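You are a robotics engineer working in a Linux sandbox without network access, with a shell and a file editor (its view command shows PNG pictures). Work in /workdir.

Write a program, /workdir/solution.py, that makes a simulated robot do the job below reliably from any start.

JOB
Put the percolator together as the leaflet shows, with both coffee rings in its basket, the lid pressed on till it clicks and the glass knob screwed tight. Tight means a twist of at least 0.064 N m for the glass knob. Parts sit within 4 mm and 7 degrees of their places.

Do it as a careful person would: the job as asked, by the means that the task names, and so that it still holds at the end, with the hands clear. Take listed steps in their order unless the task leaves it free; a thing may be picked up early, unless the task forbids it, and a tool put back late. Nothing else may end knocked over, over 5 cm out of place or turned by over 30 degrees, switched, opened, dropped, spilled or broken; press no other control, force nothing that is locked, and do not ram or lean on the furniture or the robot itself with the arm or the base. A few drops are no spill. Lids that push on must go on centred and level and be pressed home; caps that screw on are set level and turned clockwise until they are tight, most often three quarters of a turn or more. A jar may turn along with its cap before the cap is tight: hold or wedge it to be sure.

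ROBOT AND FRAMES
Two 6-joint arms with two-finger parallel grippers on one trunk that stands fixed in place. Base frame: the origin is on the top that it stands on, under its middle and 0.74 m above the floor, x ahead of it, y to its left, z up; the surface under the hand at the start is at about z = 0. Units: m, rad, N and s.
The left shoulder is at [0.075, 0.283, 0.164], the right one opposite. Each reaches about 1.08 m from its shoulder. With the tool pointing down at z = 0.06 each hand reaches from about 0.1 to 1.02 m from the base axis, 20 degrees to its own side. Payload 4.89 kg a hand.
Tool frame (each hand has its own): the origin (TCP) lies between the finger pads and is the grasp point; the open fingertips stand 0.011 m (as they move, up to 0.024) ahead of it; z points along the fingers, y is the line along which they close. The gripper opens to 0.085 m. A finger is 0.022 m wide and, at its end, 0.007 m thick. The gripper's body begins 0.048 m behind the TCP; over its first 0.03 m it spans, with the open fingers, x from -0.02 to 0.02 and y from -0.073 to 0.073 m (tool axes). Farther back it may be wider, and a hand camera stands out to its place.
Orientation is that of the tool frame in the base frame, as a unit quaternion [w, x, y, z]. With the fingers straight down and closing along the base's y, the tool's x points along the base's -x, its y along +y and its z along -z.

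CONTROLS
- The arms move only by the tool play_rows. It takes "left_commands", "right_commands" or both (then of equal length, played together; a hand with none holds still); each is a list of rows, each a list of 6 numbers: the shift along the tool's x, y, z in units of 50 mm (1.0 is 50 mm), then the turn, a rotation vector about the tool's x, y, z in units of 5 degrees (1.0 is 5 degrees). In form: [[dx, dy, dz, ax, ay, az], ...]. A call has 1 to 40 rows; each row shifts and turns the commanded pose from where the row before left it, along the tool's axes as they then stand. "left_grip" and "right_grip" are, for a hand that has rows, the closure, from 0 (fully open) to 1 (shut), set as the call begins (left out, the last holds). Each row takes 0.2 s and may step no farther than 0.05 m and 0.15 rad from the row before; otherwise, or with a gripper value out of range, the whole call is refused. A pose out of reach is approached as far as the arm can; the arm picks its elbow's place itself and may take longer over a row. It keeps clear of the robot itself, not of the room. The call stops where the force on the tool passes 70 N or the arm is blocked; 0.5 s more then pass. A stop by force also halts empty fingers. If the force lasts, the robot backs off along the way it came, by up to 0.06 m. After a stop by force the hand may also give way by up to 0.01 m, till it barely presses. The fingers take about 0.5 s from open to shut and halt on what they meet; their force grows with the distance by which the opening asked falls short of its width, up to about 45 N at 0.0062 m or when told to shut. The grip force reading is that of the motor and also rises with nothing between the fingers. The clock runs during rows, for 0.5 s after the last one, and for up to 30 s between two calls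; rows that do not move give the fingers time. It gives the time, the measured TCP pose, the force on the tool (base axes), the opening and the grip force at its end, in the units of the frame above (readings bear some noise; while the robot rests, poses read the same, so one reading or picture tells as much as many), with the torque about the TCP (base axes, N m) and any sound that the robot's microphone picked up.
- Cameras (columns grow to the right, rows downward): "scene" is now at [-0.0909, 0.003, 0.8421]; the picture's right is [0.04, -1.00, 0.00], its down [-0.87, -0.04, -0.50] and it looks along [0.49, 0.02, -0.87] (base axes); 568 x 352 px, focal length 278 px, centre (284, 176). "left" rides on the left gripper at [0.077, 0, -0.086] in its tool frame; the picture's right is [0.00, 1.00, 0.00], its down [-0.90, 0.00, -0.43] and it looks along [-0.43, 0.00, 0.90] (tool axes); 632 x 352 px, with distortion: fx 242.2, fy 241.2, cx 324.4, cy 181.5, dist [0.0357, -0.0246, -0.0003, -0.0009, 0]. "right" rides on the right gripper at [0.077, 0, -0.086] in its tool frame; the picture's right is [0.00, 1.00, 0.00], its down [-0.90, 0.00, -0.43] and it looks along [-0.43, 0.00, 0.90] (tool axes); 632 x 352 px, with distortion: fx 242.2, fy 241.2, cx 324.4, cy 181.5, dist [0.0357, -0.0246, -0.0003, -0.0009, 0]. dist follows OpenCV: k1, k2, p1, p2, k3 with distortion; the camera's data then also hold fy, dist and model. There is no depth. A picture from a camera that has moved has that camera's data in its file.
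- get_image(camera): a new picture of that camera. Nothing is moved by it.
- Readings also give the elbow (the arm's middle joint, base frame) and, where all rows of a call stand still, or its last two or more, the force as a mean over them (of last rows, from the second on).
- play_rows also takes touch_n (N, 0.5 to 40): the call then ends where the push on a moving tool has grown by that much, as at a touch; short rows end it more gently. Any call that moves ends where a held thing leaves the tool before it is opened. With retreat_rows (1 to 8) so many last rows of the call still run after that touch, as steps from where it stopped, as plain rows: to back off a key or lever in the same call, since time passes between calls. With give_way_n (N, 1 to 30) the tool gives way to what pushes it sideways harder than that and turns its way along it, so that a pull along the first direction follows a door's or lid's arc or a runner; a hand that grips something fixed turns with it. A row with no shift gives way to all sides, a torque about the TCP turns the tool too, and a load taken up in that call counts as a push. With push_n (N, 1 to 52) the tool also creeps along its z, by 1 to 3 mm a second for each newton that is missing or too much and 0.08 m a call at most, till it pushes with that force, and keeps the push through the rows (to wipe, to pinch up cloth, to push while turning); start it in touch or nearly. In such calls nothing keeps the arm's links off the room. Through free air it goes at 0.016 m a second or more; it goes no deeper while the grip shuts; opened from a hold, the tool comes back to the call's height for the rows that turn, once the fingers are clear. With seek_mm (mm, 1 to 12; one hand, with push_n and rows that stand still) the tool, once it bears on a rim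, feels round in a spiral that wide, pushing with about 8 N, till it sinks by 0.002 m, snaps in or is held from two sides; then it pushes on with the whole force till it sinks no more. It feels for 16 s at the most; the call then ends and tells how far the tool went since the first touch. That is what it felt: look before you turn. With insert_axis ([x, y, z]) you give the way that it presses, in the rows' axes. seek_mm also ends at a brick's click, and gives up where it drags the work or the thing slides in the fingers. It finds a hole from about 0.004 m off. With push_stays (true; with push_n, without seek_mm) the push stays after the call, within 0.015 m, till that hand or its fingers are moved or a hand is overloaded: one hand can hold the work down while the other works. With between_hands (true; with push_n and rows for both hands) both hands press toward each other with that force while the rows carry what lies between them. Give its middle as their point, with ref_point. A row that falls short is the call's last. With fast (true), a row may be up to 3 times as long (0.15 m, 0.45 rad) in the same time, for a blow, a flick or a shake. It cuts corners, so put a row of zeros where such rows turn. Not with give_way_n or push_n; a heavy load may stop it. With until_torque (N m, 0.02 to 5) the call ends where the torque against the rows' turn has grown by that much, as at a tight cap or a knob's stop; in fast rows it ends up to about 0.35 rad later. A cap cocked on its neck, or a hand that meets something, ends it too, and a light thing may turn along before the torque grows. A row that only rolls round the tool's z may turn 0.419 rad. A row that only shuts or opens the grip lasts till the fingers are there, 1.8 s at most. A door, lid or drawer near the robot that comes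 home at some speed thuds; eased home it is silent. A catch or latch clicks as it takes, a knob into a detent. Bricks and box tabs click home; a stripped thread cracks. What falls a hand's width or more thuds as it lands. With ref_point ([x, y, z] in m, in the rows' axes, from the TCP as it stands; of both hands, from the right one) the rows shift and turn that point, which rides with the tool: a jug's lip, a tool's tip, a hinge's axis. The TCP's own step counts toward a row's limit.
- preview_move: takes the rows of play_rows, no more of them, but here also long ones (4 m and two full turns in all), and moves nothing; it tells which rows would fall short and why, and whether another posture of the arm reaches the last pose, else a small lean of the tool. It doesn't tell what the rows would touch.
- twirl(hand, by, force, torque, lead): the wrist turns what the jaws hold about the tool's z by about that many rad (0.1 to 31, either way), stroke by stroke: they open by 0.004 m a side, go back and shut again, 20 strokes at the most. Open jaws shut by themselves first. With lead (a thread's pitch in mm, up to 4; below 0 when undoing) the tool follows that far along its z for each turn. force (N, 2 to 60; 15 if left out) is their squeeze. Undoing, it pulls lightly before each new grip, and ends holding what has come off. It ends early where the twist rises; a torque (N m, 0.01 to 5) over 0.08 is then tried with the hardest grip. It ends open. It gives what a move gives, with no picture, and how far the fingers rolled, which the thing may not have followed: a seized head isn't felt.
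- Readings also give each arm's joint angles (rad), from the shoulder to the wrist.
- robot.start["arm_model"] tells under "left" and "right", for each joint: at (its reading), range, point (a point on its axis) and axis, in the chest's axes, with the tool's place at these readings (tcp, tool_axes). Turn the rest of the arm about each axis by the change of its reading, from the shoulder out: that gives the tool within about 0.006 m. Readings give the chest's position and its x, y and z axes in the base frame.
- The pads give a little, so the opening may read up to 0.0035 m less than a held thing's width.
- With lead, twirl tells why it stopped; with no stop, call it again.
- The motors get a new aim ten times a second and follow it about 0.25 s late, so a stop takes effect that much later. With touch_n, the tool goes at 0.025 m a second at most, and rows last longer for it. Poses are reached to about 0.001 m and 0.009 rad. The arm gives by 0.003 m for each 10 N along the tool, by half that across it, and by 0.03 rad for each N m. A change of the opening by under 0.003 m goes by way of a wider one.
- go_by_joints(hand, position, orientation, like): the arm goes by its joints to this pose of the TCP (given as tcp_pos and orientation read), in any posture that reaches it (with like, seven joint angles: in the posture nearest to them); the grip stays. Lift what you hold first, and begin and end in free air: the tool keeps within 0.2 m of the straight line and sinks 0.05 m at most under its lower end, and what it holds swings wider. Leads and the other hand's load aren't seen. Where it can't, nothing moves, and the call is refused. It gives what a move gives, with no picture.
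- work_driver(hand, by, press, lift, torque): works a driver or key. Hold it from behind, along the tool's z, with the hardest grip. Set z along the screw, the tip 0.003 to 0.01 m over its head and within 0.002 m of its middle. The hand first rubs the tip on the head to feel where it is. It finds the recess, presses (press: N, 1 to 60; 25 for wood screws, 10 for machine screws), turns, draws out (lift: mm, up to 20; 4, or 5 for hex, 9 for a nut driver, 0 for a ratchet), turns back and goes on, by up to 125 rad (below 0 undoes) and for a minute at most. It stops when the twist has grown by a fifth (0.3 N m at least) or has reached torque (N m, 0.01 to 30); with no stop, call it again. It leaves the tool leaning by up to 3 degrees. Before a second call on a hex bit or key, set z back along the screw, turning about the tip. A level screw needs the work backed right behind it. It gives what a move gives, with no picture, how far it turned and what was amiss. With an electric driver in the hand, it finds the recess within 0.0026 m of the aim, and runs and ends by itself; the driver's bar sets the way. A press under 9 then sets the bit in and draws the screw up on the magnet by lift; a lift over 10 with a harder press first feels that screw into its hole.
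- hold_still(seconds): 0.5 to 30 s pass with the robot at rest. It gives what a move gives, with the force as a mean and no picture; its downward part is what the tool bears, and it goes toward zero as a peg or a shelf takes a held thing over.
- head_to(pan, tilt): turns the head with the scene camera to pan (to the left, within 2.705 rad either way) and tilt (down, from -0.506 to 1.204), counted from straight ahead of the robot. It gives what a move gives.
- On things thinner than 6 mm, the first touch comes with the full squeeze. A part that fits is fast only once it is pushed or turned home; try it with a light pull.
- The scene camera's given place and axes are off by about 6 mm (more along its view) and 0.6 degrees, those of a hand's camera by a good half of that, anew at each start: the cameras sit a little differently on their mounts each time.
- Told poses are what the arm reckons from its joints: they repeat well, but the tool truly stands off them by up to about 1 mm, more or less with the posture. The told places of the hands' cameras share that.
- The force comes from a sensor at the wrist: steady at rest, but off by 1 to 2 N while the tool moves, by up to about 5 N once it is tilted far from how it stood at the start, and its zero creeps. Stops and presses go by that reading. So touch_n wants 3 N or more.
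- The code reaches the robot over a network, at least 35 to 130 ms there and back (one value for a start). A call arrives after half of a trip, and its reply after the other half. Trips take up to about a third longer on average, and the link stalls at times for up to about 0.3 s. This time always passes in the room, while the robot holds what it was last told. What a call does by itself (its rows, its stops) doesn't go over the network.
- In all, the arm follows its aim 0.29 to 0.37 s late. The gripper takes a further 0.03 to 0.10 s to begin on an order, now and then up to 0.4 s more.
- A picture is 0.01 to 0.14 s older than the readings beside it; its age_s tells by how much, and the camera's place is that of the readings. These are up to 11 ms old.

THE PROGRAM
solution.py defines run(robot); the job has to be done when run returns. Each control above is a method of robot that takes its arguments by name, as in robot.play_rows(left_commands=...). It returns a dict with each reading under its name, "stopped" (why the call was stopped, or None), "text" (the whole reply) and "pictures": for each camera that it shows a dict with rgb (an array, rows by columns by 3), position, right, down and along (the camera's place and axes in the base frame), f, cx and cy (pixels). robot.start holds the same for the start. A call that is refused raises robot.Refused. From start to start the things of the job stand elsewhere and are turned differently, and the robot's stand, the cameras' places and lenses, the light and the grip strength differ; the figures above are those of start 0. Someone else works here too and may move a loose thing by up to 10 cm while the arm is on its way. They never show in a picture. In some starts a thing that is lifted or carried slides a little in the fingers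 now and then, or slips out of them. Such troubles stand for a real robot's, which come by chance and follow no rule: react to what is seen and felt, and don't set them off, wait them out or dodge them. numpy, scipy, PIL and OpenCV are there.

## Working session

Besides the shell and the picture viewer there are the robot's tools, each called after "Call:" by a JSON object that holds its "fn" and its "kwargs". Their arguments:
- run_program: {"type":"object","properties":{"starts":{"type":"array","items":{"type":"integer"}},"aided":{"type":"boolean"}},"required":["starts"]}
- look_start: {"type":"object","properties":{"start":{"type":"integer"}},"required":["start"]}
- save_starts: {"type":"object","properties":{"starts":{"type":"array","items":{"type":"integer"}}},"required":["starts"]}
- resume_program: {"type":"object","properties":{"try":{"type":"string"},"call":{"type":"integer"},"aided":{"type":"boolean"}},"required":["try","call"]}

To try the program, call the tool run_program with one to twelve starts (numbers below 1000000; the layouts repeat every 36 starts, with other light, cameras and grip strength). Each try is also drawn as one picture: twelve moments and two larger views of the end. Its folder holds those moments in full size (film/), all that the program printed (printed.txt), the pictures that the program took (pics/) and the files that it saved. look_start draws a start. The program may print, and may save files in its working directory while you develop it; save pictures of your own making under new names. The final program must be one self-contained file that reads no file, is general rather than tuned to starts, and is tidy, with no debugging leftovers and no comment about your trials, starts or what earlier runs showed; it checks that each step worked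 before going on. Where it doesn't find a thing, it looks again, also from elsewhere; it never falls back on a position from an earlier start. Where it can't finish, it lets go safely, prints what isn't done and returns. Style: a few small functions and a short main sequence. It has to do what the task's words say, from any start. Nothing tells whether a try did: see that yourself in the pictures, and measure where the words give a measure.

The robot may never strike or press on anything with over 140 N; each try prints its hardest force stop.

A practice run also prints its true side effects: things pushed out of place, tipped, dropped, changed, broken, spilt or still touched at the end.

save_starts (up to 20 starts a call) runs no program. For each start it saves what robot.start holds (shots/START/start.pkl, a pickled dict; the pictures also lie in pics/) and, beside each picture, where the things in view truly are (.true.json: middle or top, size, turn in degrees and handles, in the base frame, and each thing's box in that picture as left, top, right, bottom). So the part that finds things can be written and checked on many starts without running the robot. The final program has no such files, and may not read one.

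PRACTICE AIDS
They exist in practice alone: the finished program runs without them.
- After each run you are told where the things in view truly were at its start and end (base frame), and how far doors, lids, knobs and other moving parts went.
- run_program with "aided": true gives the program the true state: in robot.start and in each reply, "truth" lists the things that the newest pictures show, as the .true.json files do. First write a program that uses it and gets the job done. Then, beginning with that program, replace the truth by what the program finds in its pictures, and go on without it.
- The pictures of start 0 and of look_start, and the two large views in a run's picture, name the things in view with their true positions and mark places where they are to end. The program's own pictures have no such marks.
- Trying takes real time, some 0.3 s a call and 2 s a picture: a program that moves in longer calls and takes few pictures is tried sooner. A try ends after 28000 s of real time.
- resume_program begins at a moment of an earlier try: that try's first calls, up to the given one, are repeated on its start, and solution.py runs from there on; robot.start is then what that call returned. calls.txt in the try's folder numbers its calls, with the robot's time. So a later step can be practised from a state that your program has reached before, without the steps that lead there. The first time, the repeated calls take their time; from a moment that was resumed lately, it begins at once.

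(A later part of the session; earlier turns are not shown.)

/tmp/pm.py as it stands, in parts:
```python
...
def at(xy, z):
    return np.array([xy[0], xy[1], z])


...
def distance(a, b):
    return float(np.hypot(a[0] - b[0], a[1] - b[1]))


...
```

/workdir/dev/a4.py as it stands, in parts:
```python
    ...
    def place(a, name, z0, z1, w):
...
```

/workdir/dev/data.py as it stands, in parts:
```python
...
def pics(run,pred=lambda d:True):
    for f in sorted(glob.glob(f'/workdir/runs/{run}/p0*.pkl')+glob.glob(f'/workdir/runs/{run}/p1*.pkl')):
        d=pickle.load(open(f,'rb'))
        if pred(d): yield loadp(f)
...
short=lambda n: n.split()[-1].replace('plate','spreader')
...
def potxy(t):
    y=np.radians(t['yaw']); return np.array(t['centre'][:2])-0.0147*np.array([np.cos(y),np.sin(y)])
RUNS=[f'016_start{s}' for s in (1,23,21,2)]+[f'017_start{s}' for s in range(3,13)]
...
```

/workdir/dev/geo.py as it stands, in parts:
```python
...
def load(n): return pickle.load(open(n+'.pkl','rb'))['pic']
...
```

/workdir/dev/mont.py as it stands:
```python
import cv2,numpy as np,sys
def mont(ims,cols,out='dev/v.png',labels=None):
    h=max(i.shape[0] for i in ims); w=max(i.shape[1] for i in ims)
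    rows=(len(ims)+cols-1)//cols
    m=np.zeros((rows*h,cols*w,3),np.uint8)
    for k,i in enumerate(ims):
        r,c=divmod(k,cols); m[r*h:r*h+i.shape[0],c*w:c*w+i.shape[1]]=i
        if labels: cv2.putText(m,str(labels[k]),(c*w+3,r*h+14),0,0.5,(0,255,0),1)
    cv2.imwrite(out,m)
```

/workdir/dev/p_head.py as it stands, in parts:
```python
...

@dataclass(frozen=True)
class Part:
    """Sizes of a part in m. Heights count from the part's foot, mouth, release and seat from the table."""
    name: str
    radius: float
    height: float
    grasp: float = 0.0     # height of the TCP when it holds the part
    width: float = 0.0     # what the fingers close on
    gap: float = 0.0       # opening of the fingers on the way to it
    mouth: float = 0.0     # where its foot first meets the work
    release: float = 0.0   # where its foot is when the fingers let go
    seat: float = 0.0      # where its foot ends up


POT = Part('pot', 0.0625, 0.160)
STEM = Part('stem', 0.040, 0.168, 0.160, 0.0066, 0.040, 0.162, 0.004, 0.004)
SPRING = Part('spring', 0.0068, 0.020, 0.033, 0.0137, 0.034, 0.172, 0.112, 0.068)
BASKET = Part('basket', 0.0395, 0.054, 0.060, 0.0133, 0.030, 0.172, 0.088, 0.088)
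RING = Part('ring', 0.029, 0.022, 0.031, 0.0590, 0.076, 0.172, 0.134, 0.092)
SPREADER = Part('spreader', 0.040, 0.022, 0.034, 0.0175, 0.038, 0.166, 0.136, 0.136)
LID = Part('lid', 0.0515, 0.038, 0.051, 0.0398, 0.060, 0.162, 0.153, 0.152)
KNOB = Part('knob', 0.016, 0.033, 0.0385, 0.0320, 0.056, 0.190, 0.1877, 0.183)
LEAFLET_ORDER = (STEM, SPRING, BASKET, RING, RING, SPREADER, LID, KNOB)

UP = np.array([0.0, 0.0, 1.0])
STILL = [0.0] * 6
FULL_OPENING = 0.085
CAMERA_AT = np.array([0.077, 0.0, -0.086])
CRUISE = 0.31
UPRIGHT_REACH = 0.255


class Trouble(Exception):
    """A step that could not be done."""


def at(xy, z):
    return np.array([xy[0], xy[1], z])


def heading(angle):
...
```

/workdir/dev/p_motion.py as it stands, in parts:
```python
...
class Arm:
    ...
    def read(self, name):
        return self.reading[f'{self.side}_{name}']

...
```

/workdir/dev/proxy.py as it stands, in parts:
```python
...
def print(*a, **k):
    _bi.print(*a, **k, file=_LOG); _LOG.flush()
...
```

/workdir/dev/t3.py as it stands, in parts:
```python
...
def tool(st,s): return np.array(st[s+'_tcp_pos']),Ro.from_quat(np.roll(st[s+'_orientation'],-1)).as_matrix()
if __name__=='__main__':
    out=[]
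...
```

View /workdir/dev/v.png

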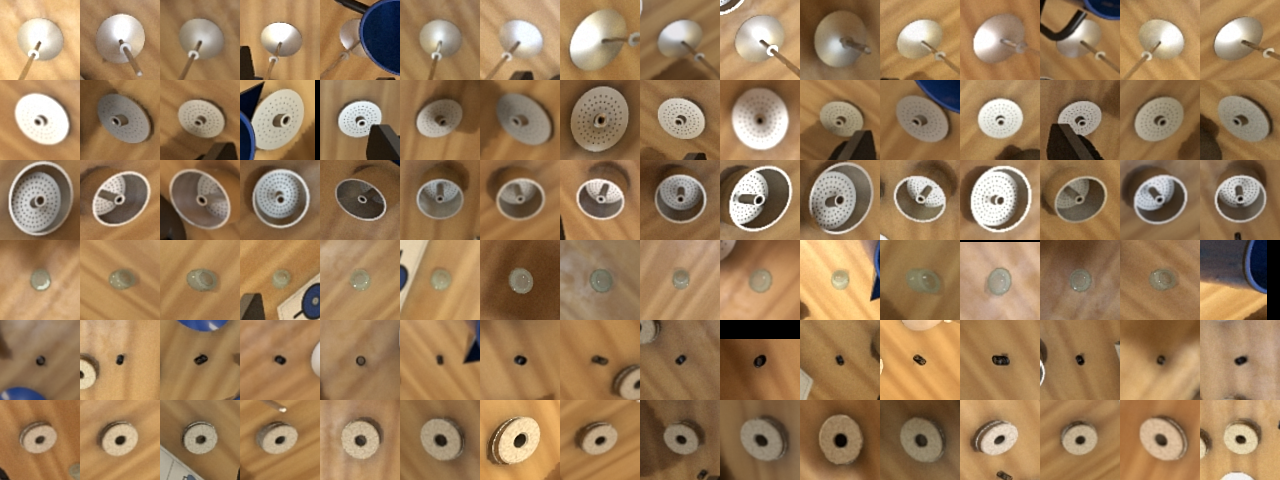

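```bash
cd /workdir && cat > dev/p_vision.py <<'E'


# ---------------------------------------------------------------- seeing

def ramp(value, low, high):
    return np.clip((value - low) / (high - low), 0, 1)


def circle(count=90):
    angles = np.linspace(0, 2 * np.pi, count, endpoint=False)
    return np.stack([np.cos(angles), np.sin(angles), 0 * angles], 1)


def sample(image, pixels):
    return cv2.remap(image, pixels.astype(np.float32), None, cv2.INTER_LINEAR, borderValue=np.nan)


class View:
    """A picture from a hand's camera, split into the colours that tell the parts from the wood."""

    def __init__(self, lens, tool_pose, mount):
        self.lens, self.tool_pose, self.mount = lens, tool_pose, mount
        red, green, blue = np.moveaxis(cv2.GaussianBlur(lens['rgb'].astype(np.float32), (0, 0), 0.7), 2, 0) + 8
        tint, light = np.log(blue / red), np.log(red * green * blue) / 3
        lit = light > np.percentile(light, 40)
        wood = lit & (tint < np.percentile(tint[lit], 10) + 0.3)
        tint, light, wood_ratio = tint - np.median(tint[wood]), light - np.median(light[wood]), np.median((blue / red)[wood])
        self.pale, self.dark = blue - wood_ratio * red, -red / 2
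        self.colours = dict(wood=ramp(tint, 0.5, 0.3) * ramp(light, -1.3, -0.9),
                            white=ramp(tint, 0.1, 0.3) * ramp(tint, 1.2, 1.0) * ramp(light, -0.8, -0.4),
                            blue=ramp(tint, 0.8, 1.1),
                            black=ramp(light, -0.1, -0.5))

    def pose(self):
        """Where the camera is and its right, down and along, with the calibrated error of its mount."""
        tcp, tool = self.tool_pose
        axes = CAMERA_AXES @ tool.T
        return tcp + tool @ CAMERA_AT + self.mount[:3] @ axes, Rotation.from_rotvec(self.mount[3:]).as_matrix() @ axes

    def project(self, points):
        lens, (eye, axes) = self.lens, self.pose()
        x, y, depth = np.moveaxis((points - eye) @ axes.T, -1, 0)
        x, y = np.clip([x, y] / np.maximum(depth, 1e-3), -1.6, 1.6)
        (k1, k2, p1, p2, k3), s = lens['dist'], x * x + y * y
        grow = 1 + s * (k1 + s * (k2 + s * k3)) + 2 * (p1 * y + p2 * x)
        return np.stack([lens['f'] * (x * grow + p2 * s) + lens['cx'], lens['fy'] * (y * grow + p1 * s) + lens['cy']], -1)

    def edges(self, shape):
        return self.dark if shape.colour == 'black' else self.pale


def grid(low, high, step):
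    return np.stack(np.meshgrid(np.arange(low[0], high[0], step), np.arange(low[1], high[1], step), [0.0]), -1)[:, :, 0]


def likeness(view, shape, places):
    """For each place of a grid, how well (0 to 1) the picture shows that shape standing there."""
    step, (radius, z) = places[0, 1, 0] - places[0, 0, 0], np.mean(shape.outline, 0)
    pixels = view.project(places + z * UP)
    reach = int((radius + 0.012) / step) + 1
    dy, dx = np.mgrid[-reach:reach + 1, -reach:reach + 1] * step
    r = np.hypot(dx, dy) + 1e-9

    def mean(image, ring_radius, factor=1.0):
        ring = np.exp(-((r - ring_radius) / 0.002) ** 2)
        return cv2.filter2D(np.nan_to_num(image), -1, (ring * factor / ring.sum()).astype(np.float32), borderType=cv2.BORDER_CONSTANT)

    gy, gx = np.gradient(sample(view.edges(shape), pixels), np.float32(1000 * step))
    size = np.hypot(gx, gy) + 1
    edge = -mean(gx / size, radius, dx / r) - mean(gy / size, radius, dy / r)
    inside = mean(sample(view.colours[shape.colour], pixels), radius - shape.inset)
    around = mean(sample(view.colours['wood'], pixels), radius + 0.009) if z < 0.1 else 1.0
    return np.maximum(edge, 0) * ramp(inside, 0.1, 0.7) * ramp(around, 0.2, 0.7)
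E
python - <<'E'
import re
s=open('/workdir/dev/p_head.py').read()
print(len(s))
E
cat > dev/vt.py <<'E'
import sys; sys.path.insert(0,'/workdir/dev')
from data import *
exec(open('/workdir/dev/p_head.py').read()); exec(open('/workdir/dev/p_motion.py').read()); exec(open('/workdir/dev/p_vision.py').read())
np.set_printoptions(precision=2,suppress=True,linewidth=170)
def tool(st,s): return np.array(st[s+'_tcp_pos']),Rotation.from_quat(np.roll(st[s+'_orientation'],-1)).as_matrix()
def view(d,mount=None): return View(d['pic'],tool(d['state'],d['side']),np.zeros(6) if mount is None else mount)
MOUNTS=pickle.load(open('/workdir/dev/mounts.pkl','rb'))
def truths(ds):
    T={}
    for d in ds:
        for t in d['truth']:
            n=short(t['name']); c=potxy(t) if n=='pot' else np.array(t['centre'][:2])
            if not any(np.hypot(*(c-o))<.01 for o in T.setdefault(n,[])): T[n].append(c)
    return T
E
python - <<'E'
s=open('/workdir/dev/p_head.py').read()
a=s.index('@dataclass'); b=s.index("UP = np.array")
new='''@dataclass(frozen=True)
class Shape:
    """What the cameras see of a round thing: circles (radius, height), its colour and how far in from the edge that shows."""
    colour: str
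    inset: float
    outline: tuple
    holes: tuple = ()


@dataclass(frozen=True)
class Part:
    """Sizes of a part in m. Mouth, release and seat count from the table, other heights from the part's foot."""
    name: str
    radius: float
    height: float
    shape: Shape
    grasp: float = 0.0     # height of the TCP when it holds the part
    width: float = 0.0     # what the fingers close on
    gap: float = 0.0       # opening of the fingers on the way to it
    mouth: float = 0.0     # where its foot first meets the work
    release: float = 0.0   # where its foot is when the fingers let go
    seat: float = 0.0      # where its foot ends up


POT = Part('pot', 0.0625, 0.160, Shape('blue', 0.002, ((0.0505, 0.160),)))
STEM = Part('stem', 0.040, 0.168, Shape('white', 0.008, ((0.0396, 0.004),)),
            0.160, 0.0066, 0.040, 0.162, 0.004, 0.004)
SPRING = Part('spring', 0.0068, 0.020, Shape('black', 0.003, ((0.0063, 0.001), (0.0063, 0.019))),
              0.033, 0.0137, 0.034, 0.172, 0.112, 0.068)
BASKET = Part('basket', 0.0395, 0.054, Shape('white', 0.002, ((0.040, 0.054),), ((0.0045, 0.054),)),
              0.060, 0.0133, 0.030, 0.172, 0.088, 0.088)
RING = Part('ring', 0.029, 0.022, Shape('white', 0.008, ((0.0296, 0.0205),), ((0.009, 0.022),)),
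            0.031, 0.0590, 0.076, 0.172, 0.134, 0.092)
SPREADER = Part('spreader', 0.040, 0.022, Shape('white', 0.008, ((0.0413, 0.0088),), ((0.0045, 0.022),)),
                0.034, 0.0175, 0.038, 0.166, 0.136, 0.136)
LID = Part('lid', 0.0515, 0.038, Shape('blue', 0.010, ((0.0526, 0.0108),), ((0.011, 0.038),)),
           0.051, 0.0398, 0.060, 0.162, 0.153, 0.152)
KNOB = Part('knob', 0.016, 0.033, Shape('white', 0.008, ((0.0163, 0.011), (0.0145, 0.027))),
            0.0385, 0.0320, 0.056, 0.190, 0.1877, 0.183)
LEAFLET_ORDER = (STEM, SPRING, BASKET, RING, RING, SPREADER, LID, KNOB)

'''
s=s[:a]+new+s[b:]
s=s.replace("CRUISE = 0.31","CAMERA_AXES = np.array([[0.0, 1.0, 0.0], [-0.90296, 0.0, -0.42972], [-0.42972, 0.0, 0.90296]])\nCRUISE = 0.31")
open('/workdir/dev/p_head.py','w').write(s)
E
cat > dev/t10.py <<'E'
from vt import *
import time,collections
P=grid((-.12,-.66),(.72,.66),.0025); R=collections.defaultdict(list)
for run in RUNS:
    ds=list(pics(run,lambda d:d['tag']=='survey'))[:10]; T=truths(ds)
    vs=[view(d,MOUNTS.get((run,d['side']),np.zeros(6))[:6]) for d in ds]; t0=time.time()
    for part in (POT,STEM,SPRING,BASKET,RING,SPREADER,LID,KNOB):
        m=np.array([cv2.dilate(likeness(v,part.shape,P),np.ones((3,3))) for v in vs])
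        f=np.sort(m,0)[-2:].mean(0)*0+np.sort(m,0)[-2]
        own=np.zeros(f.shape,bool); other=own.copy()
        for n,cs in T.items():
            for c in cs:
                d=np.hypot(*(P[...,:2]-c).transpose(2,0,1))
                if n==part.name:
                    own|=d<.03; k=np.unravel_index(np.where(d<.01,f,0).argmax(),f.shape); R[n,'true'].append((f[k],run[4:],np.sort(m[:,k[0],k[1]])[::-1][:4].round(2)))
                elif n!='leaflet': 
                    other|=d<.05
                    R[part.name,n].append((f[d<.05].max(),run[4:]))
        g=np.where(own|other,0,f); k=np.unravel_index(g.argmax(),g.shape); R[part.name,'bg'].append((g[k],run[4:],P[k][:2]))
print(time.time()-t0)
for n in ('pot','stem','spring','basket','ring','spreader','lid','knob'):
    t=sorted(R[n,'true'],key=lambda e:e[0]); print(n,len(t),'median',round(t[len(t)//2][0],2),'low',[(round(float(a),2),b,c) for a,b,c in t[:2]])
    print('    false',{k[1]:round(float(max(e[0] for e in v)),2) for k,v in R.items() if k[0]==n and k[1]!='true' and max(e[0] for e in v)>.1},max(R[n,'bg'],key=lambda e:e[0])[1:])
E
cd dev && python t10.py
```

```text
2236
3.3679192066192627
pot 15 median 0.74 low [(0.01, 'start5', array([0.21, 0.01, 0.  , 0.  ])), (0.3, 'start5', array([0.6 , 0.3 , 0.09, 0.  ]))]
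    false {'bg': 0.21} ('start4', array([ 0.33, -0.01]))
stem 15 median 0.79 low [(0.67, 'start23', array([0.7 , 0.67, 0.51, 0.09], dtype=float32)), (0.7, 'start23', array([0.7 , 0.7 , 0.51, 0.09], dtype=float32))]
    false {'pot': 0.15, 'spring': 0.26, 'basket': 0.52, 'ring': 0.57, 'spreader': 0.88, 'lid': 0.2, 'knob': 0.31, 'bg': 0.47} ('start9', array([0.04, 0.14]))
spring 14 median 0.74 low [(0.72, 'start12', array([0.73, 0.72, 0.72, 0.67], dtype=float32)), (0.73, 'start9', array([0.75, 0.73, 0.66, 0.61], dtype=float32))]
    false {'pot': 0.47, 'stem': 0.46, 'basket': 0.55, 'ring': 0.69, 'spreader': 0.55, 'lid': 0.25, 'knob': 0.45, 'bg': 0.64} ('start21', array([ 0.1 , -0.17]))
basket 14 median 0.77 low [(0.56, 'start2', array([0.63, 0.56, 0.07, 0.  ], dtype=float32)), (0.69, 'start6', array([0.7 , 0.69, 0.36, 0.31], dtype=float32))]
    false {'pot': 0.16, 'stem': 0.54, 'spring': 0.32, 'ring': 0.36, 'spreader': 0.86, 'lid': 0.18, 'knob': 0.28, 'bg': 0.46} ('start2', array([0.17, 0.19]))
ring 28 median 0.85 low [(0.68, 'start1', array([0.87, 0.68, 0.61, 0.56], dtype=float32)), (0.77, 'start12', array([0.85, 0.77, 0.68, 0.6 ], dtype=float32))]
    false {'pot': 0.12, 'stem': 0.76, 'spring': 0.26, 'basket': 0.69, 'spreader': 0.41, 'lid': 0.18, 'knob': 0.44, 'bg': 0.58} ('start7', array([0.1 , 0.14]))
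spreader 14 median 0.91 low [(0.86, 'start1', array([0.92, 0.86, 0.85, 0.84], dtype=float32)), (0.86, 'start9', array([0.9 , 0.86, 0.84, 0.74], dtype=float32))]
    false {'pot': 0.16, 'stem': 0.8, 'spring': 0.32, 'basket': 0.4, 'ring': 0.46, 'lid': 0.17, 'knob': 0.33, 'bg': 0.35} ('start11', array([0.42, 0.24]))
lid 14 median 0.89 low [(0.86, 'start12', array([0.87, 0.86, 0.74, 0.42], dtype=float32)), (0.87, 'start5', array([0.88, 0.87, 0.83, 0.24], dtype=float32))]
    false {'pot': 0.43, 'bg': 0.28} ('start2', array([ 0.15, -0.17]))
knob 14 median 0.71 low [(0.66, 'start7', array([0.67, 0.66, 0.6 , 0.6 ], dtype=float32)), (0.67, 'start11', array([0.7 , 0.67, 0.53, 0.52], dtype=float32))]
    false {'pot': 0.14, 'stem': 0.56, 'spring': 0.39, 'basket': 0.42, 'ring': 0.51, 'spreader': 0.44, 'lid': 0.21, 'bg': 0.55} ('start2', array([0.16, 0.13]))
```

```bash
cd /workdir/dev && cat > t10.py <<'E'
from vt import *
import time,collections
P=grid((-.12,-.66),(.72,.66),.0025)
def likeness(view, shape, places, g0=2,sub=.5,side=.006,ret=False):
    step, (radius, z) = places[0, 1, 0] - places[0, 0, 0], np.mean(shape.outline, 0)
    pixels = view.project(places + z * UP)
    reach = int((radius + 0.012) / step) + 1
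    dy, dx = np.mgrid[-reach:reach + 1, -reach:reach + 1] * step
    r = np.hypot(dx, dy) + 1e-9
    def ring(radius):
        k=np.exp(-((r - radius) / 0.0015) ** 2); return k/k.sum()
    def mean(image, k):
        return cv2.filter2D(np.nan_to_num(image), -1, k.astype(np.float32), borderType=cv2.BORDER_CONSTANT)
    gy, gx = np.gradient(sample(view.edges(shape), pixels), np.float32(1000 * step))
    g=np.hypot(gx,gy)
    size = (g*g+g0*g0)/(g+1e-6)
    k=ring(radius)-sub*ring(radius+side)-(sub*ring(radius-side) if radius>.012 else 0)
    edge = -mean(gx / size, k*dx / r) - mean(gy / size, k* dy / r)
    inside = mean(sample(view.colours[shape.colour], pixels), ring(radius - shape.inset))
    around = mean(sample(view.colours['wood'], pixels), ring(radius + 0.009)) if z < 0.1 else 1.0
    return np.maximum(edge, 0) * ramp(inside, 0.1, 0.7) * ramp(around, 0.4, 0.9)
def test(**kw):
  R=collections.defaultdict(list); print(kw)
  for run in RUNS:
    if run.endswith('start5'): continue
    ds=list(pics(run,lambda d:d['tag']=='survey'))[:10]; T=truths(ds)
    vs=[view(d,MOUNTS.get((run,d['side']),np.zeros(6))[:6]) for d in ds]; t0=time.time()
    for part in (POT,STEM,SPRING,BASKET,RING,SPREADER,LID,KNOB):
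        m=np.array([cv2.dilate(likeness(v,part.shape,P,**kw),np.ones((2,2))) for v in vs])
        f=np.sort(m,0)[-3:].mean(0)
        own=np.zeros(f.shape,bool); other=own.copy()
        for n,cs in T.items():
            for c in cs:
                d=np.hypot(*(P[...,:2]-c).transpose(2,0,1))
                if n==part.name:
                    own|=d<.03; k=np.unravel_index(np.where(d<.01,f,0).argmax(),f.shape); R[n,'true'].append((f[k],run[9:],np.sort(m[:,k[0],k[1]])[::-1][:4].astype(float).round(2)))
                elif n!='leaflet': 
                    other|=d<.05
                    R[part.name,n].append((f[d<.05].max(),run[9:]))
        g=np.where(own|other,0,f); k=np.unravel_index(g.argmax(),g.shape); R[part.name,'bg'].append((g[k],run[9:],P[k][:2]))
  for n in ('pot','stem','spring','basket','ring','spreader','lid','knob'):
    t=sorted(R[n,'true'],key=lambda e:e[0]); print(n,'med %.2f'%t[len(t)//2][0],'low',[(round(float(a),2),b,str(c)) for a,b,c in t[:1]],
    'false',{k[1]:round(float(max(e[0] for e in v)),2) for k,v in R.items() if k[0]==n and k[1]!='true' and max(e[0] for e in v)>.2},*max(R[n,'bg'],key=lambda e:e[0])[1:])
if __name__=='__main__':
  test(); test(g0=3,sub=0); test(g0=3,sub=.5,side=.005)
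E
python t10.py
```

```text
{}
pot med 0.98 low [(0.8, '23', '[1.23 1.04 0.13 0.1 ]')] false {} 4 [0.33 0.01]
stem med 0.45 low [(0.29, '23', '[0.32 0.3  0.25 0.01]')] false {'ring': 0.24, 'spreader': 0.67} 6 [0.34 0.34]
spring med 0.57 low [(0.5, '6', '[0.54 0.53 0.42 0.31]')] false {'stem': 0.22, 'basket': 0.39, 'ring': 0.36, 'spreader': 0.29, 'bg': 0.44} 1 [0.42 0.12]
basket med 0.88 low [(0.38, '2', '[1.14 0.01 0.   0.  ]')] false {'spreader': 0.27} 2 [0.17 0.2 ]
ring med 0.67 low [(0.39, '6', '[0.62 0.41 0.13 0.08]')] false {'basket': 0.25} 2 [ 0.41 -0.2 ]
spreader med 0.72 low [(0.52, '9', '[0.72 0.41 0.41 0.32]')] false {'stem': 0.45} 6 [0.34 0.34]
lid med 0.48 low [(0.39, '21', '[0.61 0.37 0.18 0.18]')] false {} 7 [ 0.32 -0.33]
knob med 0.48 low [(0.31, '2', '[0.55 0.32 0.07 0.01]')] false {'stem': 0.2, 'spring': 0.21, 'bg': 0.21} 12 [ 0.45 -0.26]
{'g0': 3, 'sub': 0}
pot med 0.69 low [(0.55, '23', '[0.84 0.71 0.1  0.07]')] false {} 4 [0.34 0.01]
stem med 0.65 low [(0.45, '23', '[0.54 0.5  0.3  0.02]')] false {'basket': 0.29, 'ring': 0.37, 'spreader': 0.85, 'bg': 0.21} 9 [0.04 0.14]
spring med 0.68 low [(0.61, '23', '[0.66 0.6  0.58 0.56]')] false {'stem': 0.21, 'basket': 0.4, 'ring': 0.36, 'spreader': 0.28, 'bg': 0.43} 2 [0.43 0.08]
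basket med 0.79 low [(0.3, '2', '[0.84 0.04 0.03 0.  ]')] false {'stem': 0.28, 'spreader': 0.52, 'bg': 0.33} 2 [0.17 0.2 ]
ring med 0.77 low [(0.51, '1', '[0.67 0.53 0.32 0.26]')] false {'stem': 0.4, 'basket': 0.36, 'bg': 0.24} 7 [0.1  0.14]
spreader med 0.89 low [(0.8, '9', '[0.91 0.77 0.73 0.45]')] false {'stem': 0.64, 'basket': 0.26, 'ring': 0.31} 21 [0.59 0.18]
lid med 0.89 low [(0.75, '12', '[0.82 0.82 0.61 0.29]')] false {} 2 [ 0.16 -0.17]
knob med 0.49 low [(0.4, '7', '[0.44 0.39 0.37 0.33]')] false {'stem': 0.25, 'ring': 0.25, 'bg': 0.27} 21 [ 0.56 -0.2 ]
{'g0': 3, 'sub': 0.5, 'side': 0.005}
pot med 0.91 low [(0.69, '23', '[1.11 0.86 0.1  0.1 ]')] false {} 4 [0.33 0.01]
stem med 0.35 low [(0.22, '23', '[0.25 0.24 0.18 0.  ]')] false {'spreader': 0.5} 6 [0.34 0.34]
spring med 0.48 low [(0.43, '6', '[0.5  0.45 0.35 0.24]')] false {'basket': 0.3, 'ring': 0.28, 'spreader': 0.28, 'bg': 0.34} 1 [0.42 0.12]
basket med 0.81 low [(0.35, '2', '[1.04 0.01 0.   0.  ]')] false {'spreader': 0.2} 2 [0.17 0.2 ]
ring med 0.53 low [(0.28, '6', '[0.48 0.3  0.07 0.07]')] false {} 8 [ 0.59 -0.23]
spreader med 0.58 low [(0.41, '2', '[0.49 0.38 0.37 0.01]')] false {'stem': 0.34} 6 [0.34 0.34]
lid med 0.39 low [(0.32, '21', '[0.5  0.31 0.15 0.14]')] false {} 12 [ 0.43 -0.41]
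knob med 0.32 low [(0.2, '2', '[0.34 0.23 0.04 0.01]')] false {} 8 [ 0.57 -0.24]
```

```bash
cd /workdir/dev && cat > t11.py <<'E'
from vt import *
from mont import mont
ims=[]
for run,idx in (('017_start7',(0,1,3,5)),('016_start21',(1,3,6,8)),('017_start9',(1,3,6,8))):
    ds=list(pics(run,lambda d:d['tag']=='survey'))[:10]
    for i in idx:
        v=view(ds[i]); w=v.colours
        ims.append(cv2.resize((np.dstack([w['blue'],w['white'],w['wood']])*255).astype(np.uint8),None,fx=.5,fy=.5,interpolation=cv2.INTER_AREA))
    print([t for t in ds[1]['truth'] if 'leaf' in t['name']])
mont(ims,4,'v.png')
E
python t11.py
```

```text
[{'name': 'percolator leaflet', 'centre': [0.605, 0.049, 0.133], 'size': [0.42, 0.193, 0.265], 'yaw': -90.0, 'tilt': 0, 'foot_top_z': [0.0, 0.265]}]
[{'name': 'percolator leaflet', 'centre': [0.649, -0.002, 0.133], 'size': [0.42, 0.193, 0.265], 'yaw': -91.0, 'tilt': 0, 'foot_top_z': [0.0, 0.265]}]
[{'name': 'percolator leaflet', 'centre': [0.605, 0.127, 0.133], 'size': [0.42, 0.193, 0.265], 'yaw': -92.0, 'tilt': 0, 'foot_top_z': [0.0, 0.265]}]
```

View /workdir/dev/v.png

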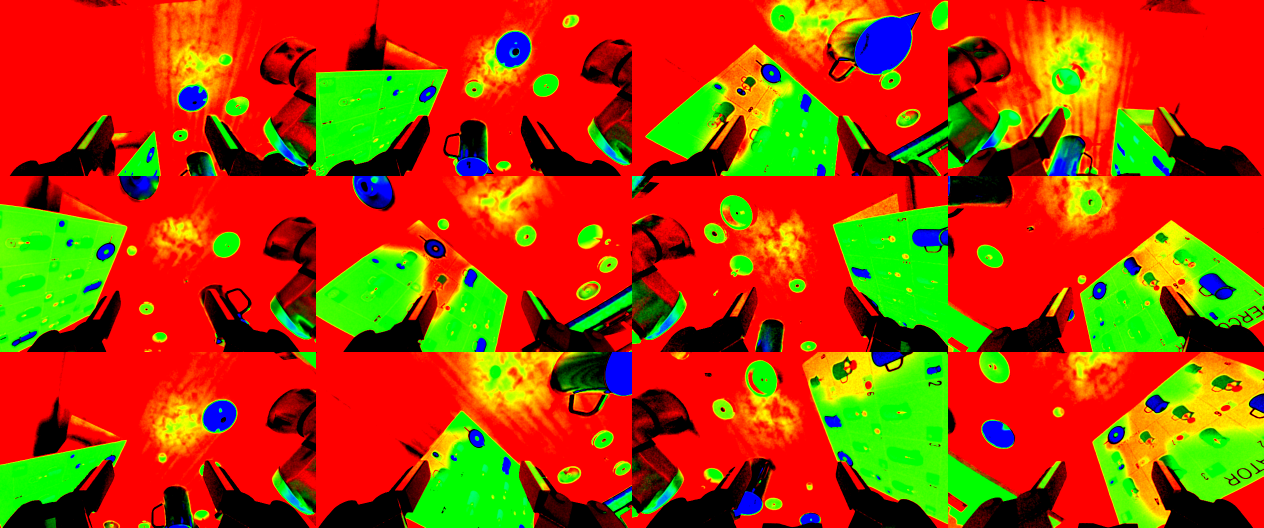

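```bash
cd /workdir/dev && cat > t12.py <<'E'
from vt import *
import time
def tinted(v): return np.maximum(v.colours['white'],v.colours['blue'])
def find_leaflet(views):
    face=lambda u,w: np.stack(np.broadcast_arrays(-.0965*(1-w),u,.265*w),-1)
    u=np.linspace(-.2,.2,9); w=np.linspace(.1,.7,4)
    inner=np.concatenate([face(u,.04),face(-.2,w),face(.2,w)]); outer=np.concatenate([face(u,0)-[.012,0,0],face(-.222,w),face(.222,w)])
    places=grid((.45,-.3),(.8,.3),.01).reshape(-1,1,3); best=[]
    for yaw in np.radians(np.arange(-30,31,3)):
        R=Rotation.from_euler('z',yaw)
        s=sum(np.nan_to_num(sample(v.colours['white'],v.project(places+R.apply(inner)))-sample(v.colours['white'],v.project(places+R.apply(outer)))).mean(1) for v in views)
        best.append((s.max(),yaw,*places[s.argmax(),0,:2]))
    return max(best)
def handle(views,xy):
    out=circle(72); pts=at(xy,0)+out[:,None]*np.array([.07,.08,.09,.1])[:,None]+np.array([.14,.138,.135,.12])[:,None]*UP
    s=np.array([np.nan_to_num(sample(v.colours['black']*(1-v.colours['blue']),v.project(pts)),nan=.3).mean(1) for v in views]).mean(0)
    return np.arange(72)[s.argmax()]*5,s.max(),np.median(s)
def rod(v,xy):
    z=np.linspace(.035,.15,24); d=at(xy,0)-v.pose()[0]; n=np.cross(UP,d); n/=np.linalg.norm(n)
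    s=sample(v.dark,v.project(at(xy,0)+z[:,None,None]*UP+np.arange(-.009,.0091,.001)[:,None]*n))
    c=np.abs(2*s[:,6:-6]-s[:,:-12]-s[:,12:])/-(s[:,:-12]+s[:,12:])
    return np.max(np.median(c,0))
COL=Shape('white',.003,((.008,.064),))
for run in RUNS:
    ds=list(pics(run,lambda d:d['tag']=='survey'))[:10]; T=truths(ds)
    vs=[view(d,MOUNTS.get((run,d['side']),np.zeros(6))[:6]) for d in ds]; t0=time.time()
    t=[t for d in ds for t in d['truth'] if 'leaf' in t['name']][0]; s,yaw,x,y=find_leaflet(vs)
    p=[t for d in ds for t in d['truth'] if 'pot' in t['name']][0]; h=handle(vs,T['pot'][0])
    print(run[9:],'leaf %.1f'%s,(np.array([x,y])-t['centre'][:2])*1e3,round(np.degrees(yaw)-t['yaw']-90),'%.1fs'%(time.time()-t0),'handle',round((h[0]-p['yaw']+180)%360-180),np.array(h[1:]),end=' ')
    for n in ('stem','spreader'):
        c=T[n][0]; G=grid(c-.03,c+.03,.002)
        vis=[v for v in vs if likeness(v,SPREADER.shape,G)[12:18,12:18].max()>.4]
        print(n,len(vis),'rod %.2f'%np.nanmedian([rod(v,c) for v in vis]),'col %.2f'%np.mean(sorted([likeness(v,COL,G)[13:18,13:18].max() for v in vis])[-3:]),end=' ')
    print()
E
python t12.py 2>&1 | grep -v -i warn
```

```text
  return np.nanmean(a, axis, out=out, keepdims=keepdims)
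  return _methods._mean(a, axis=axis, dtype=dtype,
  ret = ret.dtype.type(ret / rcount)
1 leaf 4.5 [ 8. -9.] 0 0.4s handle -1 [0.81 0.37] stem 0 rod nan col nan spreader 0 rod nan col nan 
23 leaf 4.3 [0. 4.] 1 0.4s handle 3 [0.73 0.39] stem 0 rod nan col nan spreader 0 rod nan col nan 
21 leaf 4.5 [ 1. -8.] 1 0.4s handle 44 [0.61 0.41] stem 0 rod nan col nan spreader 0 rod nan col nan 
2 leaf 3.2 [1. 0.] -2 0.4s handle 0 [0.73 0.31] stem 0 rod nan col nan spreader 0 rod nan col nan 
3 leaf 4.8 [2. 0.] -1 0.4s handle 1 [0.57 0.35] stem 0 rod nan col nan spreader 0 rod nan col nan 
4 leaf 4.1 [ 0. -2.] 1 0.4s handle -2 [0.74 0.26] stem 0 rod nan col nan spreader 0 rod nan col nan 
5 leaf 4.3 [ 1. -5.] 1 0.4s handle 134 [0.63 0.36] stem 0 rod nan col nan spreader 0 rod nan col nan 
6 leaf 3.7 [ 2. -2.] -1 0.4s handle 0 [0.56 0.32] stem 0 rod nan col nan spreader 0 rod nan col nan 
7 leaf 4.0 [-5.  1.] 0 0.4s handle 2 [0.75 0.28] stem 0 rod nan col nan spreader 0 rod nan col nan 
8 leaf 4.3 [-2.  6.] 1 0.4s handle 163 [0.65 0.31] stem 0 rod nan col nan spreader 0 rod nan col nan 
9 leaf 3.6 [5. 3.] -1 0.4s handle 2 [0.77 0.4 ] stem 0 rod nan col nan spreader 0 rod nan col nan 
10 leaf 4.5 [1. 0.] -2 0.4s handle -1 [0.76 0.31] stem 0 rod nan col nan spreader 0 rod nan col nan 
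11 leaf 4.4 [3. 6.] -1 0.4s handle 1 [0.76 0.29] stem 0 rod nan col nan spreader 0 rod nan col nan 
12 leaf 4.3 [3. 3.] 0 0.3s handle -1 [0.64 0.27] stem 0 rod nan col nan spreader 0 rod nan col nan 
```

```bash
cd /workdir/dev && python - <<'E'
s=open('t12.py').read()
s=s.replace("G=grid(c-.03,c+.03,.002)","G=grid(c-.07,c+.07,.002)").replace("[12:18,12:18]","[32:38,32:38]").replace("[13:18,13:18]","[33:38,33:38]")
s=s.replace("""    s=np.array([np.nan_to_num(sample(v.colours['black']*(1-v.colours['blue']),v.project(pts)),nan=.3).mean(1) for v in views]).mean(0)
    return np.arange(72)[s.argmax()]*5,s.max(),np.median(s)""","""    s=np.array([sample(v.dark,v.project(pts)) for v in views])
    s=np.nan_to_num(np.clip(1-s/np.maximum(np.roll(s,2,1),np.roll(s,-2,1)),0,1)).mean((0,2))
    k=s.argmax(); return k*5,s.max(),np.roll(s,-k)[4:-4].max()""")
s=s.replace("s,yaw,x,y=find_leaflet(vs)","").replace("""'leaf %.1f'%s,(np.array([x,y])-t['centre'][:2])*1e3,round(np.degrees(yaw)-t['yaw']-90),'%.1fs'%(time.time()-t0),""","")
open('t12.py','w').write(s)
E
python t12.py 2>&1 | grep -v -i warn
```

```text
1 handle -1 [0.27 0.09] stem 5 rod 0.25 col 0.62 spreader 7 rod 0.02 col 0.04 
23 handle -2 [0.17 0.09] stem 2 rod 0.10 col 0.34 spreader 6 rod 0.02 col 0.14 
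21 handle -1 [0.19 0.07] stem 6 rod 0.18 col 0.74 spreader 6 rod 0.02 col 0.06 
2 handle 0 [0.28 0.09] stem 4 rod 0.21 col 0.58 spreader 6 rod 0.01 col 0.15 
3 handle 1 [0.12 0.05] stem 5 rod 0.24 col 0.68 spreader 6 rod 0.02 col 0.12 
4 handle -2 [0.21 0.07] stem 6 rod 0.22 col 0.70 spreader 5 rod 0.03 col 0.15 
5 handle 14 [0.08 0.05] stem 8 rod 0.12 col 0.73 spreader 6 rod 0.04 col 0.07 
6 handle 0 [0.15 0.06] stem 5 rod 0.24 col 0.52 spreader 4 rod 0.01 col 0.12 
7 handle -3 [0.23 0.12] stem 5 rod 0.19 col 0.64 spreader 7 rod 0.02 col 0.01 
8 handle -2 [0.21 0.11] stem 6 rod 0.25 col 0.72 spreader 5 rod 0.02 col 0.25 
9 handle 2 [0.08 0.05] stem 5 rod 0.18 col 0.66 spreader 5 rod 0.01 col 0.02 
10 handle -1 [0.31 0.11] stem 8 rod 0.21 col 0.73 spreader 5 rod 0.02 col 0.12 
11 handle 1 [0.32 0.08] stem 6 rod 0.18 col 0.76 spreader 4 rod 0.02 col 0.06 
12 handle -1 [0.22 0.14] stem 7 rod 0.19 col 0.72 spreader 5 rod 0.02 col 0.07 
```

```bash
cd /workdir/dev
cat > t13.py <<'E'
from vt import *
from mont import mont
ims=[]
for run in ('017_start7','017_start9'):
  for kind in ('nadir','after'):
    for d in list(pics(run,lambda d:d['tag'].startswith(kind)))[:8]:
        v=view(d); p=[t for t in d['truth'] if 'pot' in t['name']][0]; x,y=v.project(at(potxy(p),.14)).astype(int)
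        im=cv2.copyMakeBorder(bgr(d),120,120,120,120,0); ims.append(cv2.resize(im[y+10:y+230,x+10:x+230],(158,158),interpolation=cv2.INTER_AREA))
mont(ims,8,'v.png')
E
python t13.py
```

```text
(no output)
```

View /workdir/dev/v.png

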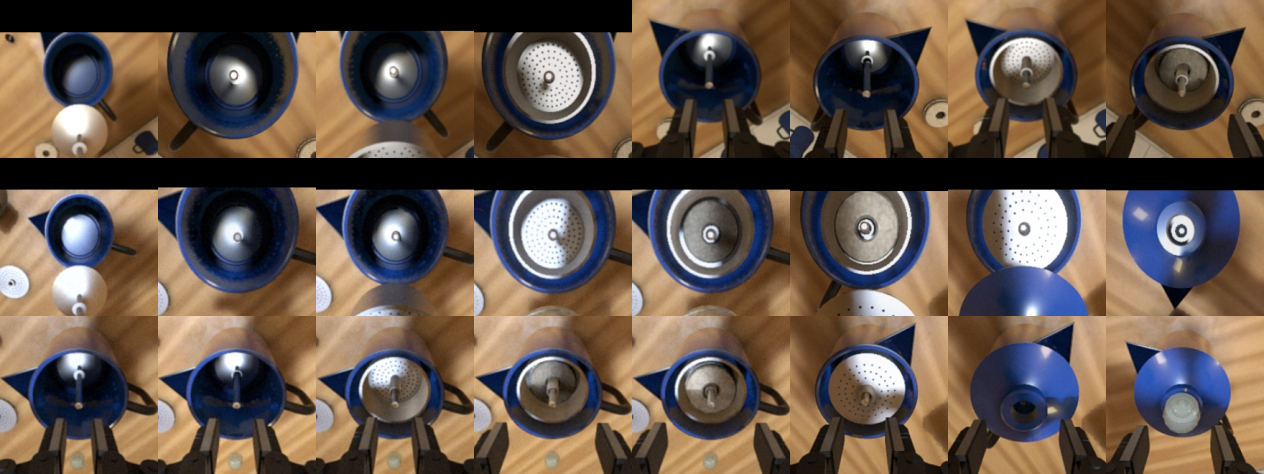

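```bash
cd /workdir/dev && python - <<'E'
s=open('p_vision.py').read()
s=s[:s.index("def grid(")]
s=s.replace("""        self.colours = dict(wood=ramp(tint, 0.5, 0.3) * ramp(light, -1.3, -0.9),
                            white=ramp(tint, 0.1, 0.3) * ramp(tint, 1.2, 1.0) * ramp(light, -0.8, -0.4),
                            blue=ramp(tint, 0.8, 1.1),
                            black=ramp(light, -0.1, -0.5))""","""        self.colours = dict(wood=ramp(tint, 0.7, 0.45) * ramp(light, -1.3, -0.9),
                            white=ramp(tint, 0.1, 0.3) * ramp(tint, 1.2, 1.0) * ramp(light, -0.8, -0.4),
                            blue=ramp(tint, 0.8, 1.1), black=ramp(light, -0.1, -0.5))""")
s+='''def grid(low, high, step, z=0.0):
    return np.stack(np.meshgrid(np.arange(low[0], high[0], step), np.arange(low[1], high[1], step), [z]), -1)[:, :, 0]


def likeness(view, shape, places):
    """For each place of a grid, how well (0 to 1) the picture shows that shape with its foot there."""
    step, (radius, z) = places[0, 1, 0] - places[0, 0, 0], np.mean(shape.outline, 0)
    pixels = view.project(places + z * UP)
    reach = int((radius + 0.012) / step) + 1
    dy, dx = np.mgrid[-reach:reach + 1, -reach:reach + 1] * step
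    r = np.hypot(dx, dy) + 1e-9

    def mean(image, ring_radius, factor=1.0):
        ring = np.exp(-((r - ring_radius) / 0.0015) ** 2)
        return cv2.filter2D(np.nan_to_num(image), -1, np.float32(ring * factor / ring.sum()), borderType=cv2.BORDER_CONSTANT)

    gy, gx = np.gradient(sample(view.edges(shape), pixels), np.float32(1000 * step))
    gx, gy = np.array([gx, gy]) * np.hypot(gx, gy) / (gx * gx + gy * gy + 6)
    inner, edge, outer = (-mean(gx, at_r, dx / r) - mean(gy, at_r, dy / r) for at_r in (radius - 0.006, radius, radius + 0.006))
    score = ramp(edge - 0.25 * (np.maximum(inner, 0) + np.maximum(outer, 0)), 0, 1)
    score *= ramp(mean(sample(view.colours[shape.colour], pixels), radius - shape.inset), 0.1, 0.7)
    if places[0, 0, 2] + z < 0.06:
        score *= ramp(mean(sample(view.colours['wood'], pixels), radius + 0.009), 0.3, 0.8)
    return score


def sight(view, shape, foot, reach):
    """The best likeness within reach of where the foot should be, and its place."""
    half = reach + shape.outline[0][0] + 0.015
    places = grid(foot - half, foot + half, 0.0015, foot[2])
    score = likeness(view, shape, places) * (np.linalg.norm(places - foot, axis=2) < reach)
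    return score.max(), places.reshape(-1, 3)[score.argmax()]


def outline(view, shape, foot):
    """Points of the shape's silhouette and holes, counted from its foot, and their directions off the material."""
    out, circles, eye = circle(), np.array(shape.outline), view.pose()[0]
    spread = (out @ (foot - eye) + circles[:, :1]) / (eye[2] - foot[2] - circles[:, 1:])
    r, z = np.concatenate([circles[spread.argmax(0)]] + [np.tile(hole, (len(out), 1)) for hole in shape.holes]).T
    return r[:, None] * np.tile(out, (1 + len(shape.holes), 1)) + z[:, None] * UP, np.concatenate([out] + [-out] * len(shape.holes))


def trace(view, shape, points, out, band):
    """The edge pixels within band of where the points should show, the edges' normals and their weights."""
    pixels = view.project(points)
    along = view.project(points + 1e-3 * np.cross(UP, out)) - pixels
    normals = along[:, ::-1] * [-1, 1] / (np.linalg.norm(along, axis=1, keepdims=True) + 1e-9)
    steps = np.arange(-band - 0.75, band + 0.76, 0.25)
    strip = sample(view.edges(shape), pixels[:, None] + steps[:, None] * normals[:, None])
    slope = np.maximum(np.nan_to_num(strip[:, :-4] - strip[:, 4:]), 0)
    best, peak = slope.argmax(1), slope.max(1)
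    crest = np.maximum(slope - 0.8 * peak[:, None], 0) * (abs(np.arange(slope.shape[1]) - best[:, None]) <= 4) + 1e-9
    clear = (best > 0) & (best < slope.shape[1] - 1) & np.isfinite(strip).all(1)
    return pixels + (crest @ steps[2:-2] / crest.sum(1))[:, None] * normals, normals, clear * peak / (peak + 4)


def measure(views, shape, feet, mount=None):
    """Fits the shape's outline to the pictures, starting from a rough foot for each, and with it the mount if given.

    Returns the foot and the share of the outline that the worst picture bears out."""
    height, slack = feet[0][2], np.array([0.001] + ([] if mount is None else [0.01] * 3 + [0.02] * 3))
    guess = np.concatenate([np.mean(feet, 0)[:2], 0 * slack])
    for band in (3, 2, 2):
        outlines = [outline(view, shape, foot) for view, foot in zip(views, feet)]
        traces = [trace(view, shape, foot + points, out, band) for view, foot, (points, out) in zip(views, feet, outlines)]

        def misses(guess):
            if mount is not None:
                mount[:] = guess[3:]
            return [((view.project(at(guess, height) + points + guess[2] * out) - pixels) * normals).sum(1)
                    for view, (points, out), (pixels, normals, _) in zip(views, outlines, traces)]

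        weights = np.array([weight for *_, weight in traces])
        guess = least_squares(lambda g: np.append(weights * misses(g), g[2:] / slack), guess,
                              loss='soft_l1', f_scale=0.3, x_scale=0.001).x
        feet, borne_out = [at(guess, height)] * len(views), weights * (np.abs(misses(guess)) < 1)
    return feet[0], borne_out[:, :len(circle())].mean(1).min()


def has_rod(views, foot):
    """Whether a thin rod stands on that place."""
    contrasts = []
    for view in views:
        across = np.cross(UP, foot - view.pose()[0])
        points = foot + np.linspace(0.035, 0.15, 24)[:, None, None] * UP
        strip = sample(view.dark, view.project(points + np.linspace(-0.009, 0.009, 19)[:, None] * across / np.linalg.norm(across)))
        sides = strip[:, :-12] + strip[:, 12:]
        contrasts.append(np.median(np.nan_to_num(abs(2 * strip[:, 6:-6] / sides - 1)), 0).max())
    return np.median(contrasts) > 0.06


def find_leaflet(views):
    """The standing leaflet as upright cylinders (xy, radius, height), from the edges of the side that faces the robot."""
    def side(y, rise, forward=0.0):
        return np.stack(np.broadcast_arrays(0.0965 * (rise - 1) - forward, y, 0.265 * rise), -1)

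    along, rise = np.linspace(-0.2, 0.2, 9), np.linspace(0.1, 0.7, 4)
    inside = np.concatenate([side(along, 0.04), side(-0.2, rise), side(0.2, rise)])
    outside = np.concatenate([side(along, 0.0, 0.012), side(-0.222, rise), side(0.222, rise)])
    places, fits = grid((0.45, -0.3), (0.8, 0.3), 0.01).reshape(-1, 1, 3), []
    for yaw in np.radians(np.arange(-30, 31, 3)):
        turn = Rotation.from_euler('z', yaw)
        score = 0
        for view in views:
            paper, beside = (sample(view.colours['white'], view.project(places + turn.apply(p))) for p in (inside, outside))
            score += np.nan_to_num(paper - beside).mean(1)
        fits.append((score.max(), turn, places[score.argmax(), 0]))
    _, turn, middle = max(fits, key=lambda fit: fit[0])
    return [((middle + turn.apply([x, y, 0]))[:2], 0.02, 0.265 * min(1.0, (0.1165 - abs(x)) / 0.0965))
            for x in np.linspace(-0.08, 0.08, 5) for y in np.linspace(-0.195, 0.195, 17)]


def room(xy, obstacles):
    """Distance of places on the table from the nearest of the cylinders."""
    return np.min([np.linalg.norm(xy[..., :2] - centre, axis=-1) - radius for centre, radius, _ in obstacles], 0)


def locate(views, wanted, obstacles, doubts):
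    """Those of the wanted parts that the pictures agree on, as (part, xy), the clearest first."""
    places = grid((-0.14, -0.68), (0.76, 0.68), 0.0025)
    free, wanted, found = room(places, obstacles) > 0.01, list(wanted), []
    each = {part: np.array([cv2.dilate(likeness(view, part.shape, places), np.ones((3, 3))) for view in views]) for part in set(wanted)}
    scores = {part: np.sort(each[part], 0)[-3:].mean(0) for part in each}
    for part, xy in doubts:
        if part in scores:
            scores[part] *= np.where(room(places, [(xy, 0.015, 0)]) > 0, 1.0, 0.6)
    while wanted:
        part = max(wanted, key=lambda part: (scores[part] * free).max())
        cell = np.unravel_index((scores[part] * free).argmax(), free.shape)
        if scores[part][cell] < 0.25:
            break
        best = [view for view, score in zip(views, each[part]) if score[cell] > 0.6 * scores[part][cell]]
        foot, _ = measure(best, part.shape, [sight(view, part.shape, places[cell], 0.01)[1] for view in best])
        away = room(places, [(places[cell][:2], part.radius + 0.025, 0)]) > 0
        if part in (STEM, SPREADER) and has_rod(best, foot) != (part is STEM):
            scores[part] *= away
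        else:
            found.append((part, foot[:2]))
            wanted.remove(part)
            free &= away
    return found
'''
open('p_vision.py','w').write(s)
E
cat > t14.py <<'E'
from vt import *
import time
ALL=(POT,)+LEAFLET_ORDER
M={}
for run in RUNS:
    ds=list(pics(run,lambda d:d['tag']=='survey'))[:10]; T=truths(ds); t0=time.time()
    mounts={s:np.zeros(6) for s in('left','right')}
    vs=[view(d,mounts[d['side']]) for d in ds]
    f=locate(vs[:5],[POT],[(np.zeros(2),.06,1)],[])
    print(run[9:],'pot0',[round(1e3*min(distance(xy,c) for c in T['pot'])) for p,xy in f],end=' cal')
    for s in mounts:
        cs=list(pics(run,lambda d:d['tag']=='calib' and d['side']==s)); cv=[view(d,mounts[s]) for d in cs]; P=truths(cs[:1])['pot'][0]
        sg=[sight(v,POT.shape,at(P,0),.025) for v in cv]
        foot,q=measure(cv,POT.shape,[x[1] for x in sg],mounts[s]); print(' %.2f/%.2f/%.1f'%(min(x[0] for x in sg),q,distance(foot,P)*1e3),end='')
        if q<.3: mounts[s][:]=0
        M[run,s]=mounts[s].copy()
    obs=find_leaflet(vs)+[(np.zeros(2),.06,1)]
    f=locate(vs,ALL,obs,[])
    print(' |',' '.join(f"{p.name[:4]} {1e3*min(distance(xy,c) for c in T[p.name]):.0f}" for p,xy in f),len(f),'%.0fs'%(time.time()-t0))
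pickle.dump(M,open('mounts.pkl','wb'))
E
python t14.py
```

```text
1 pot0 [8] cal 0.39/0.38/1.2 0.20/0.43/1.0 | spre 2 pot 1 bask 0 ring 1 lid 1 spri 2 ring 2 stem 1 knob 3 9 7s
23 pot0 [] cal 0.39/0.43/1.3 0.40/0.45/1.2 | spre 2 lid 2 ring 3 ring 3 bask 0 spri 1 pot 1 knob 3 stem 6 9 6s
21 pot0 [3] cal 0.62/0.56/0.2 0.52/0.50/0.4 | spre 1 ring 1 ring 1 bask 1 knob 1 stem 0 spri 0 lid 1 pot 1 9 7s
2 pot0 [2] cal 0.26/0.24/0.5 0.25/0.34/0.7 | ring 0 ring 1 spre 1 lid 1 pot 1 bask 3 stem 1 spri 1 knob 1 9 7s
3 pot0 [2] cal 0.40/0.45/0.7 0.16/0.35/0.7 | spre 1 ring 2 ring 2 bask 1 lid 1 pot 1 spri 1 stem 1 knob 3 9 6s
4 pot0 [6] cal 0.50/0.33/0.3 0.33/0.32/0.8 | spre 3 bask 1 pot 2 ring 2 lid 2 ring 1 stem 0 spri 1 knob 2 9 6s
5 pot0 [3] cal 0.64/0.64/0.2 0.00/0.05/12.8 | spre 2 ring 2 bask 0 stem 0 ring 1 lid 2 spri 1 knob 1 pot 3 9 6s
6 pot0 [4] cal 0.40/0.42/0.8 0.37/0.38/0.8 | spre 1 lid 1 bask 1 ring 1 ring 3 spri 1 pot 1 stem 1 knob 1 9 6s
7 pot0 [10] cal 0.30/0.28/0.9 0.20/0.39/0.7 | spre 1 ring 1 lid 1 spri 293 pot 2 bask 9 stem 8 knob 3 8 6s
8 pot0 [2] cal 0.17/0.22/0.3 0.37/0.49/0.4 | spre 2 ring 2 ring 5 bask 5 lid 2 pot 2 spri 3 knob 2 stem 3 9 6s
9 pot0 [6] cal 0.31/0.47/0.8 0.30/0.40/1.2 | ring 1 spre 1 bask 0 ring 1 lid 2 spri 1 knob 1 pot 1 stem 1 9 6s
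10 pot0 [3] cal 0.29/0.38/1.1 0.52/0.47/1.3 | spre 1 pot 1 ring 1 ring 1 lid 1 bask 1 stem 1 spri 2 knob 1 9 6s
11 pot0 [4] cal 0.20/0.25/0.6 0.13/0.25/0.7 | pot 1 bask 0 spre 2 ring 1 ring 2 lid 3 spri 1 stem 1 knob 4 9 6s
12 pot0 [5] cal 0.20/0.27/0.4 0.28/0.41/0.5 | spre 1 bask 2 pot 1 ring 1 lid 2 ring 2 stem 1 spri 2 knob 3 9 7s
```

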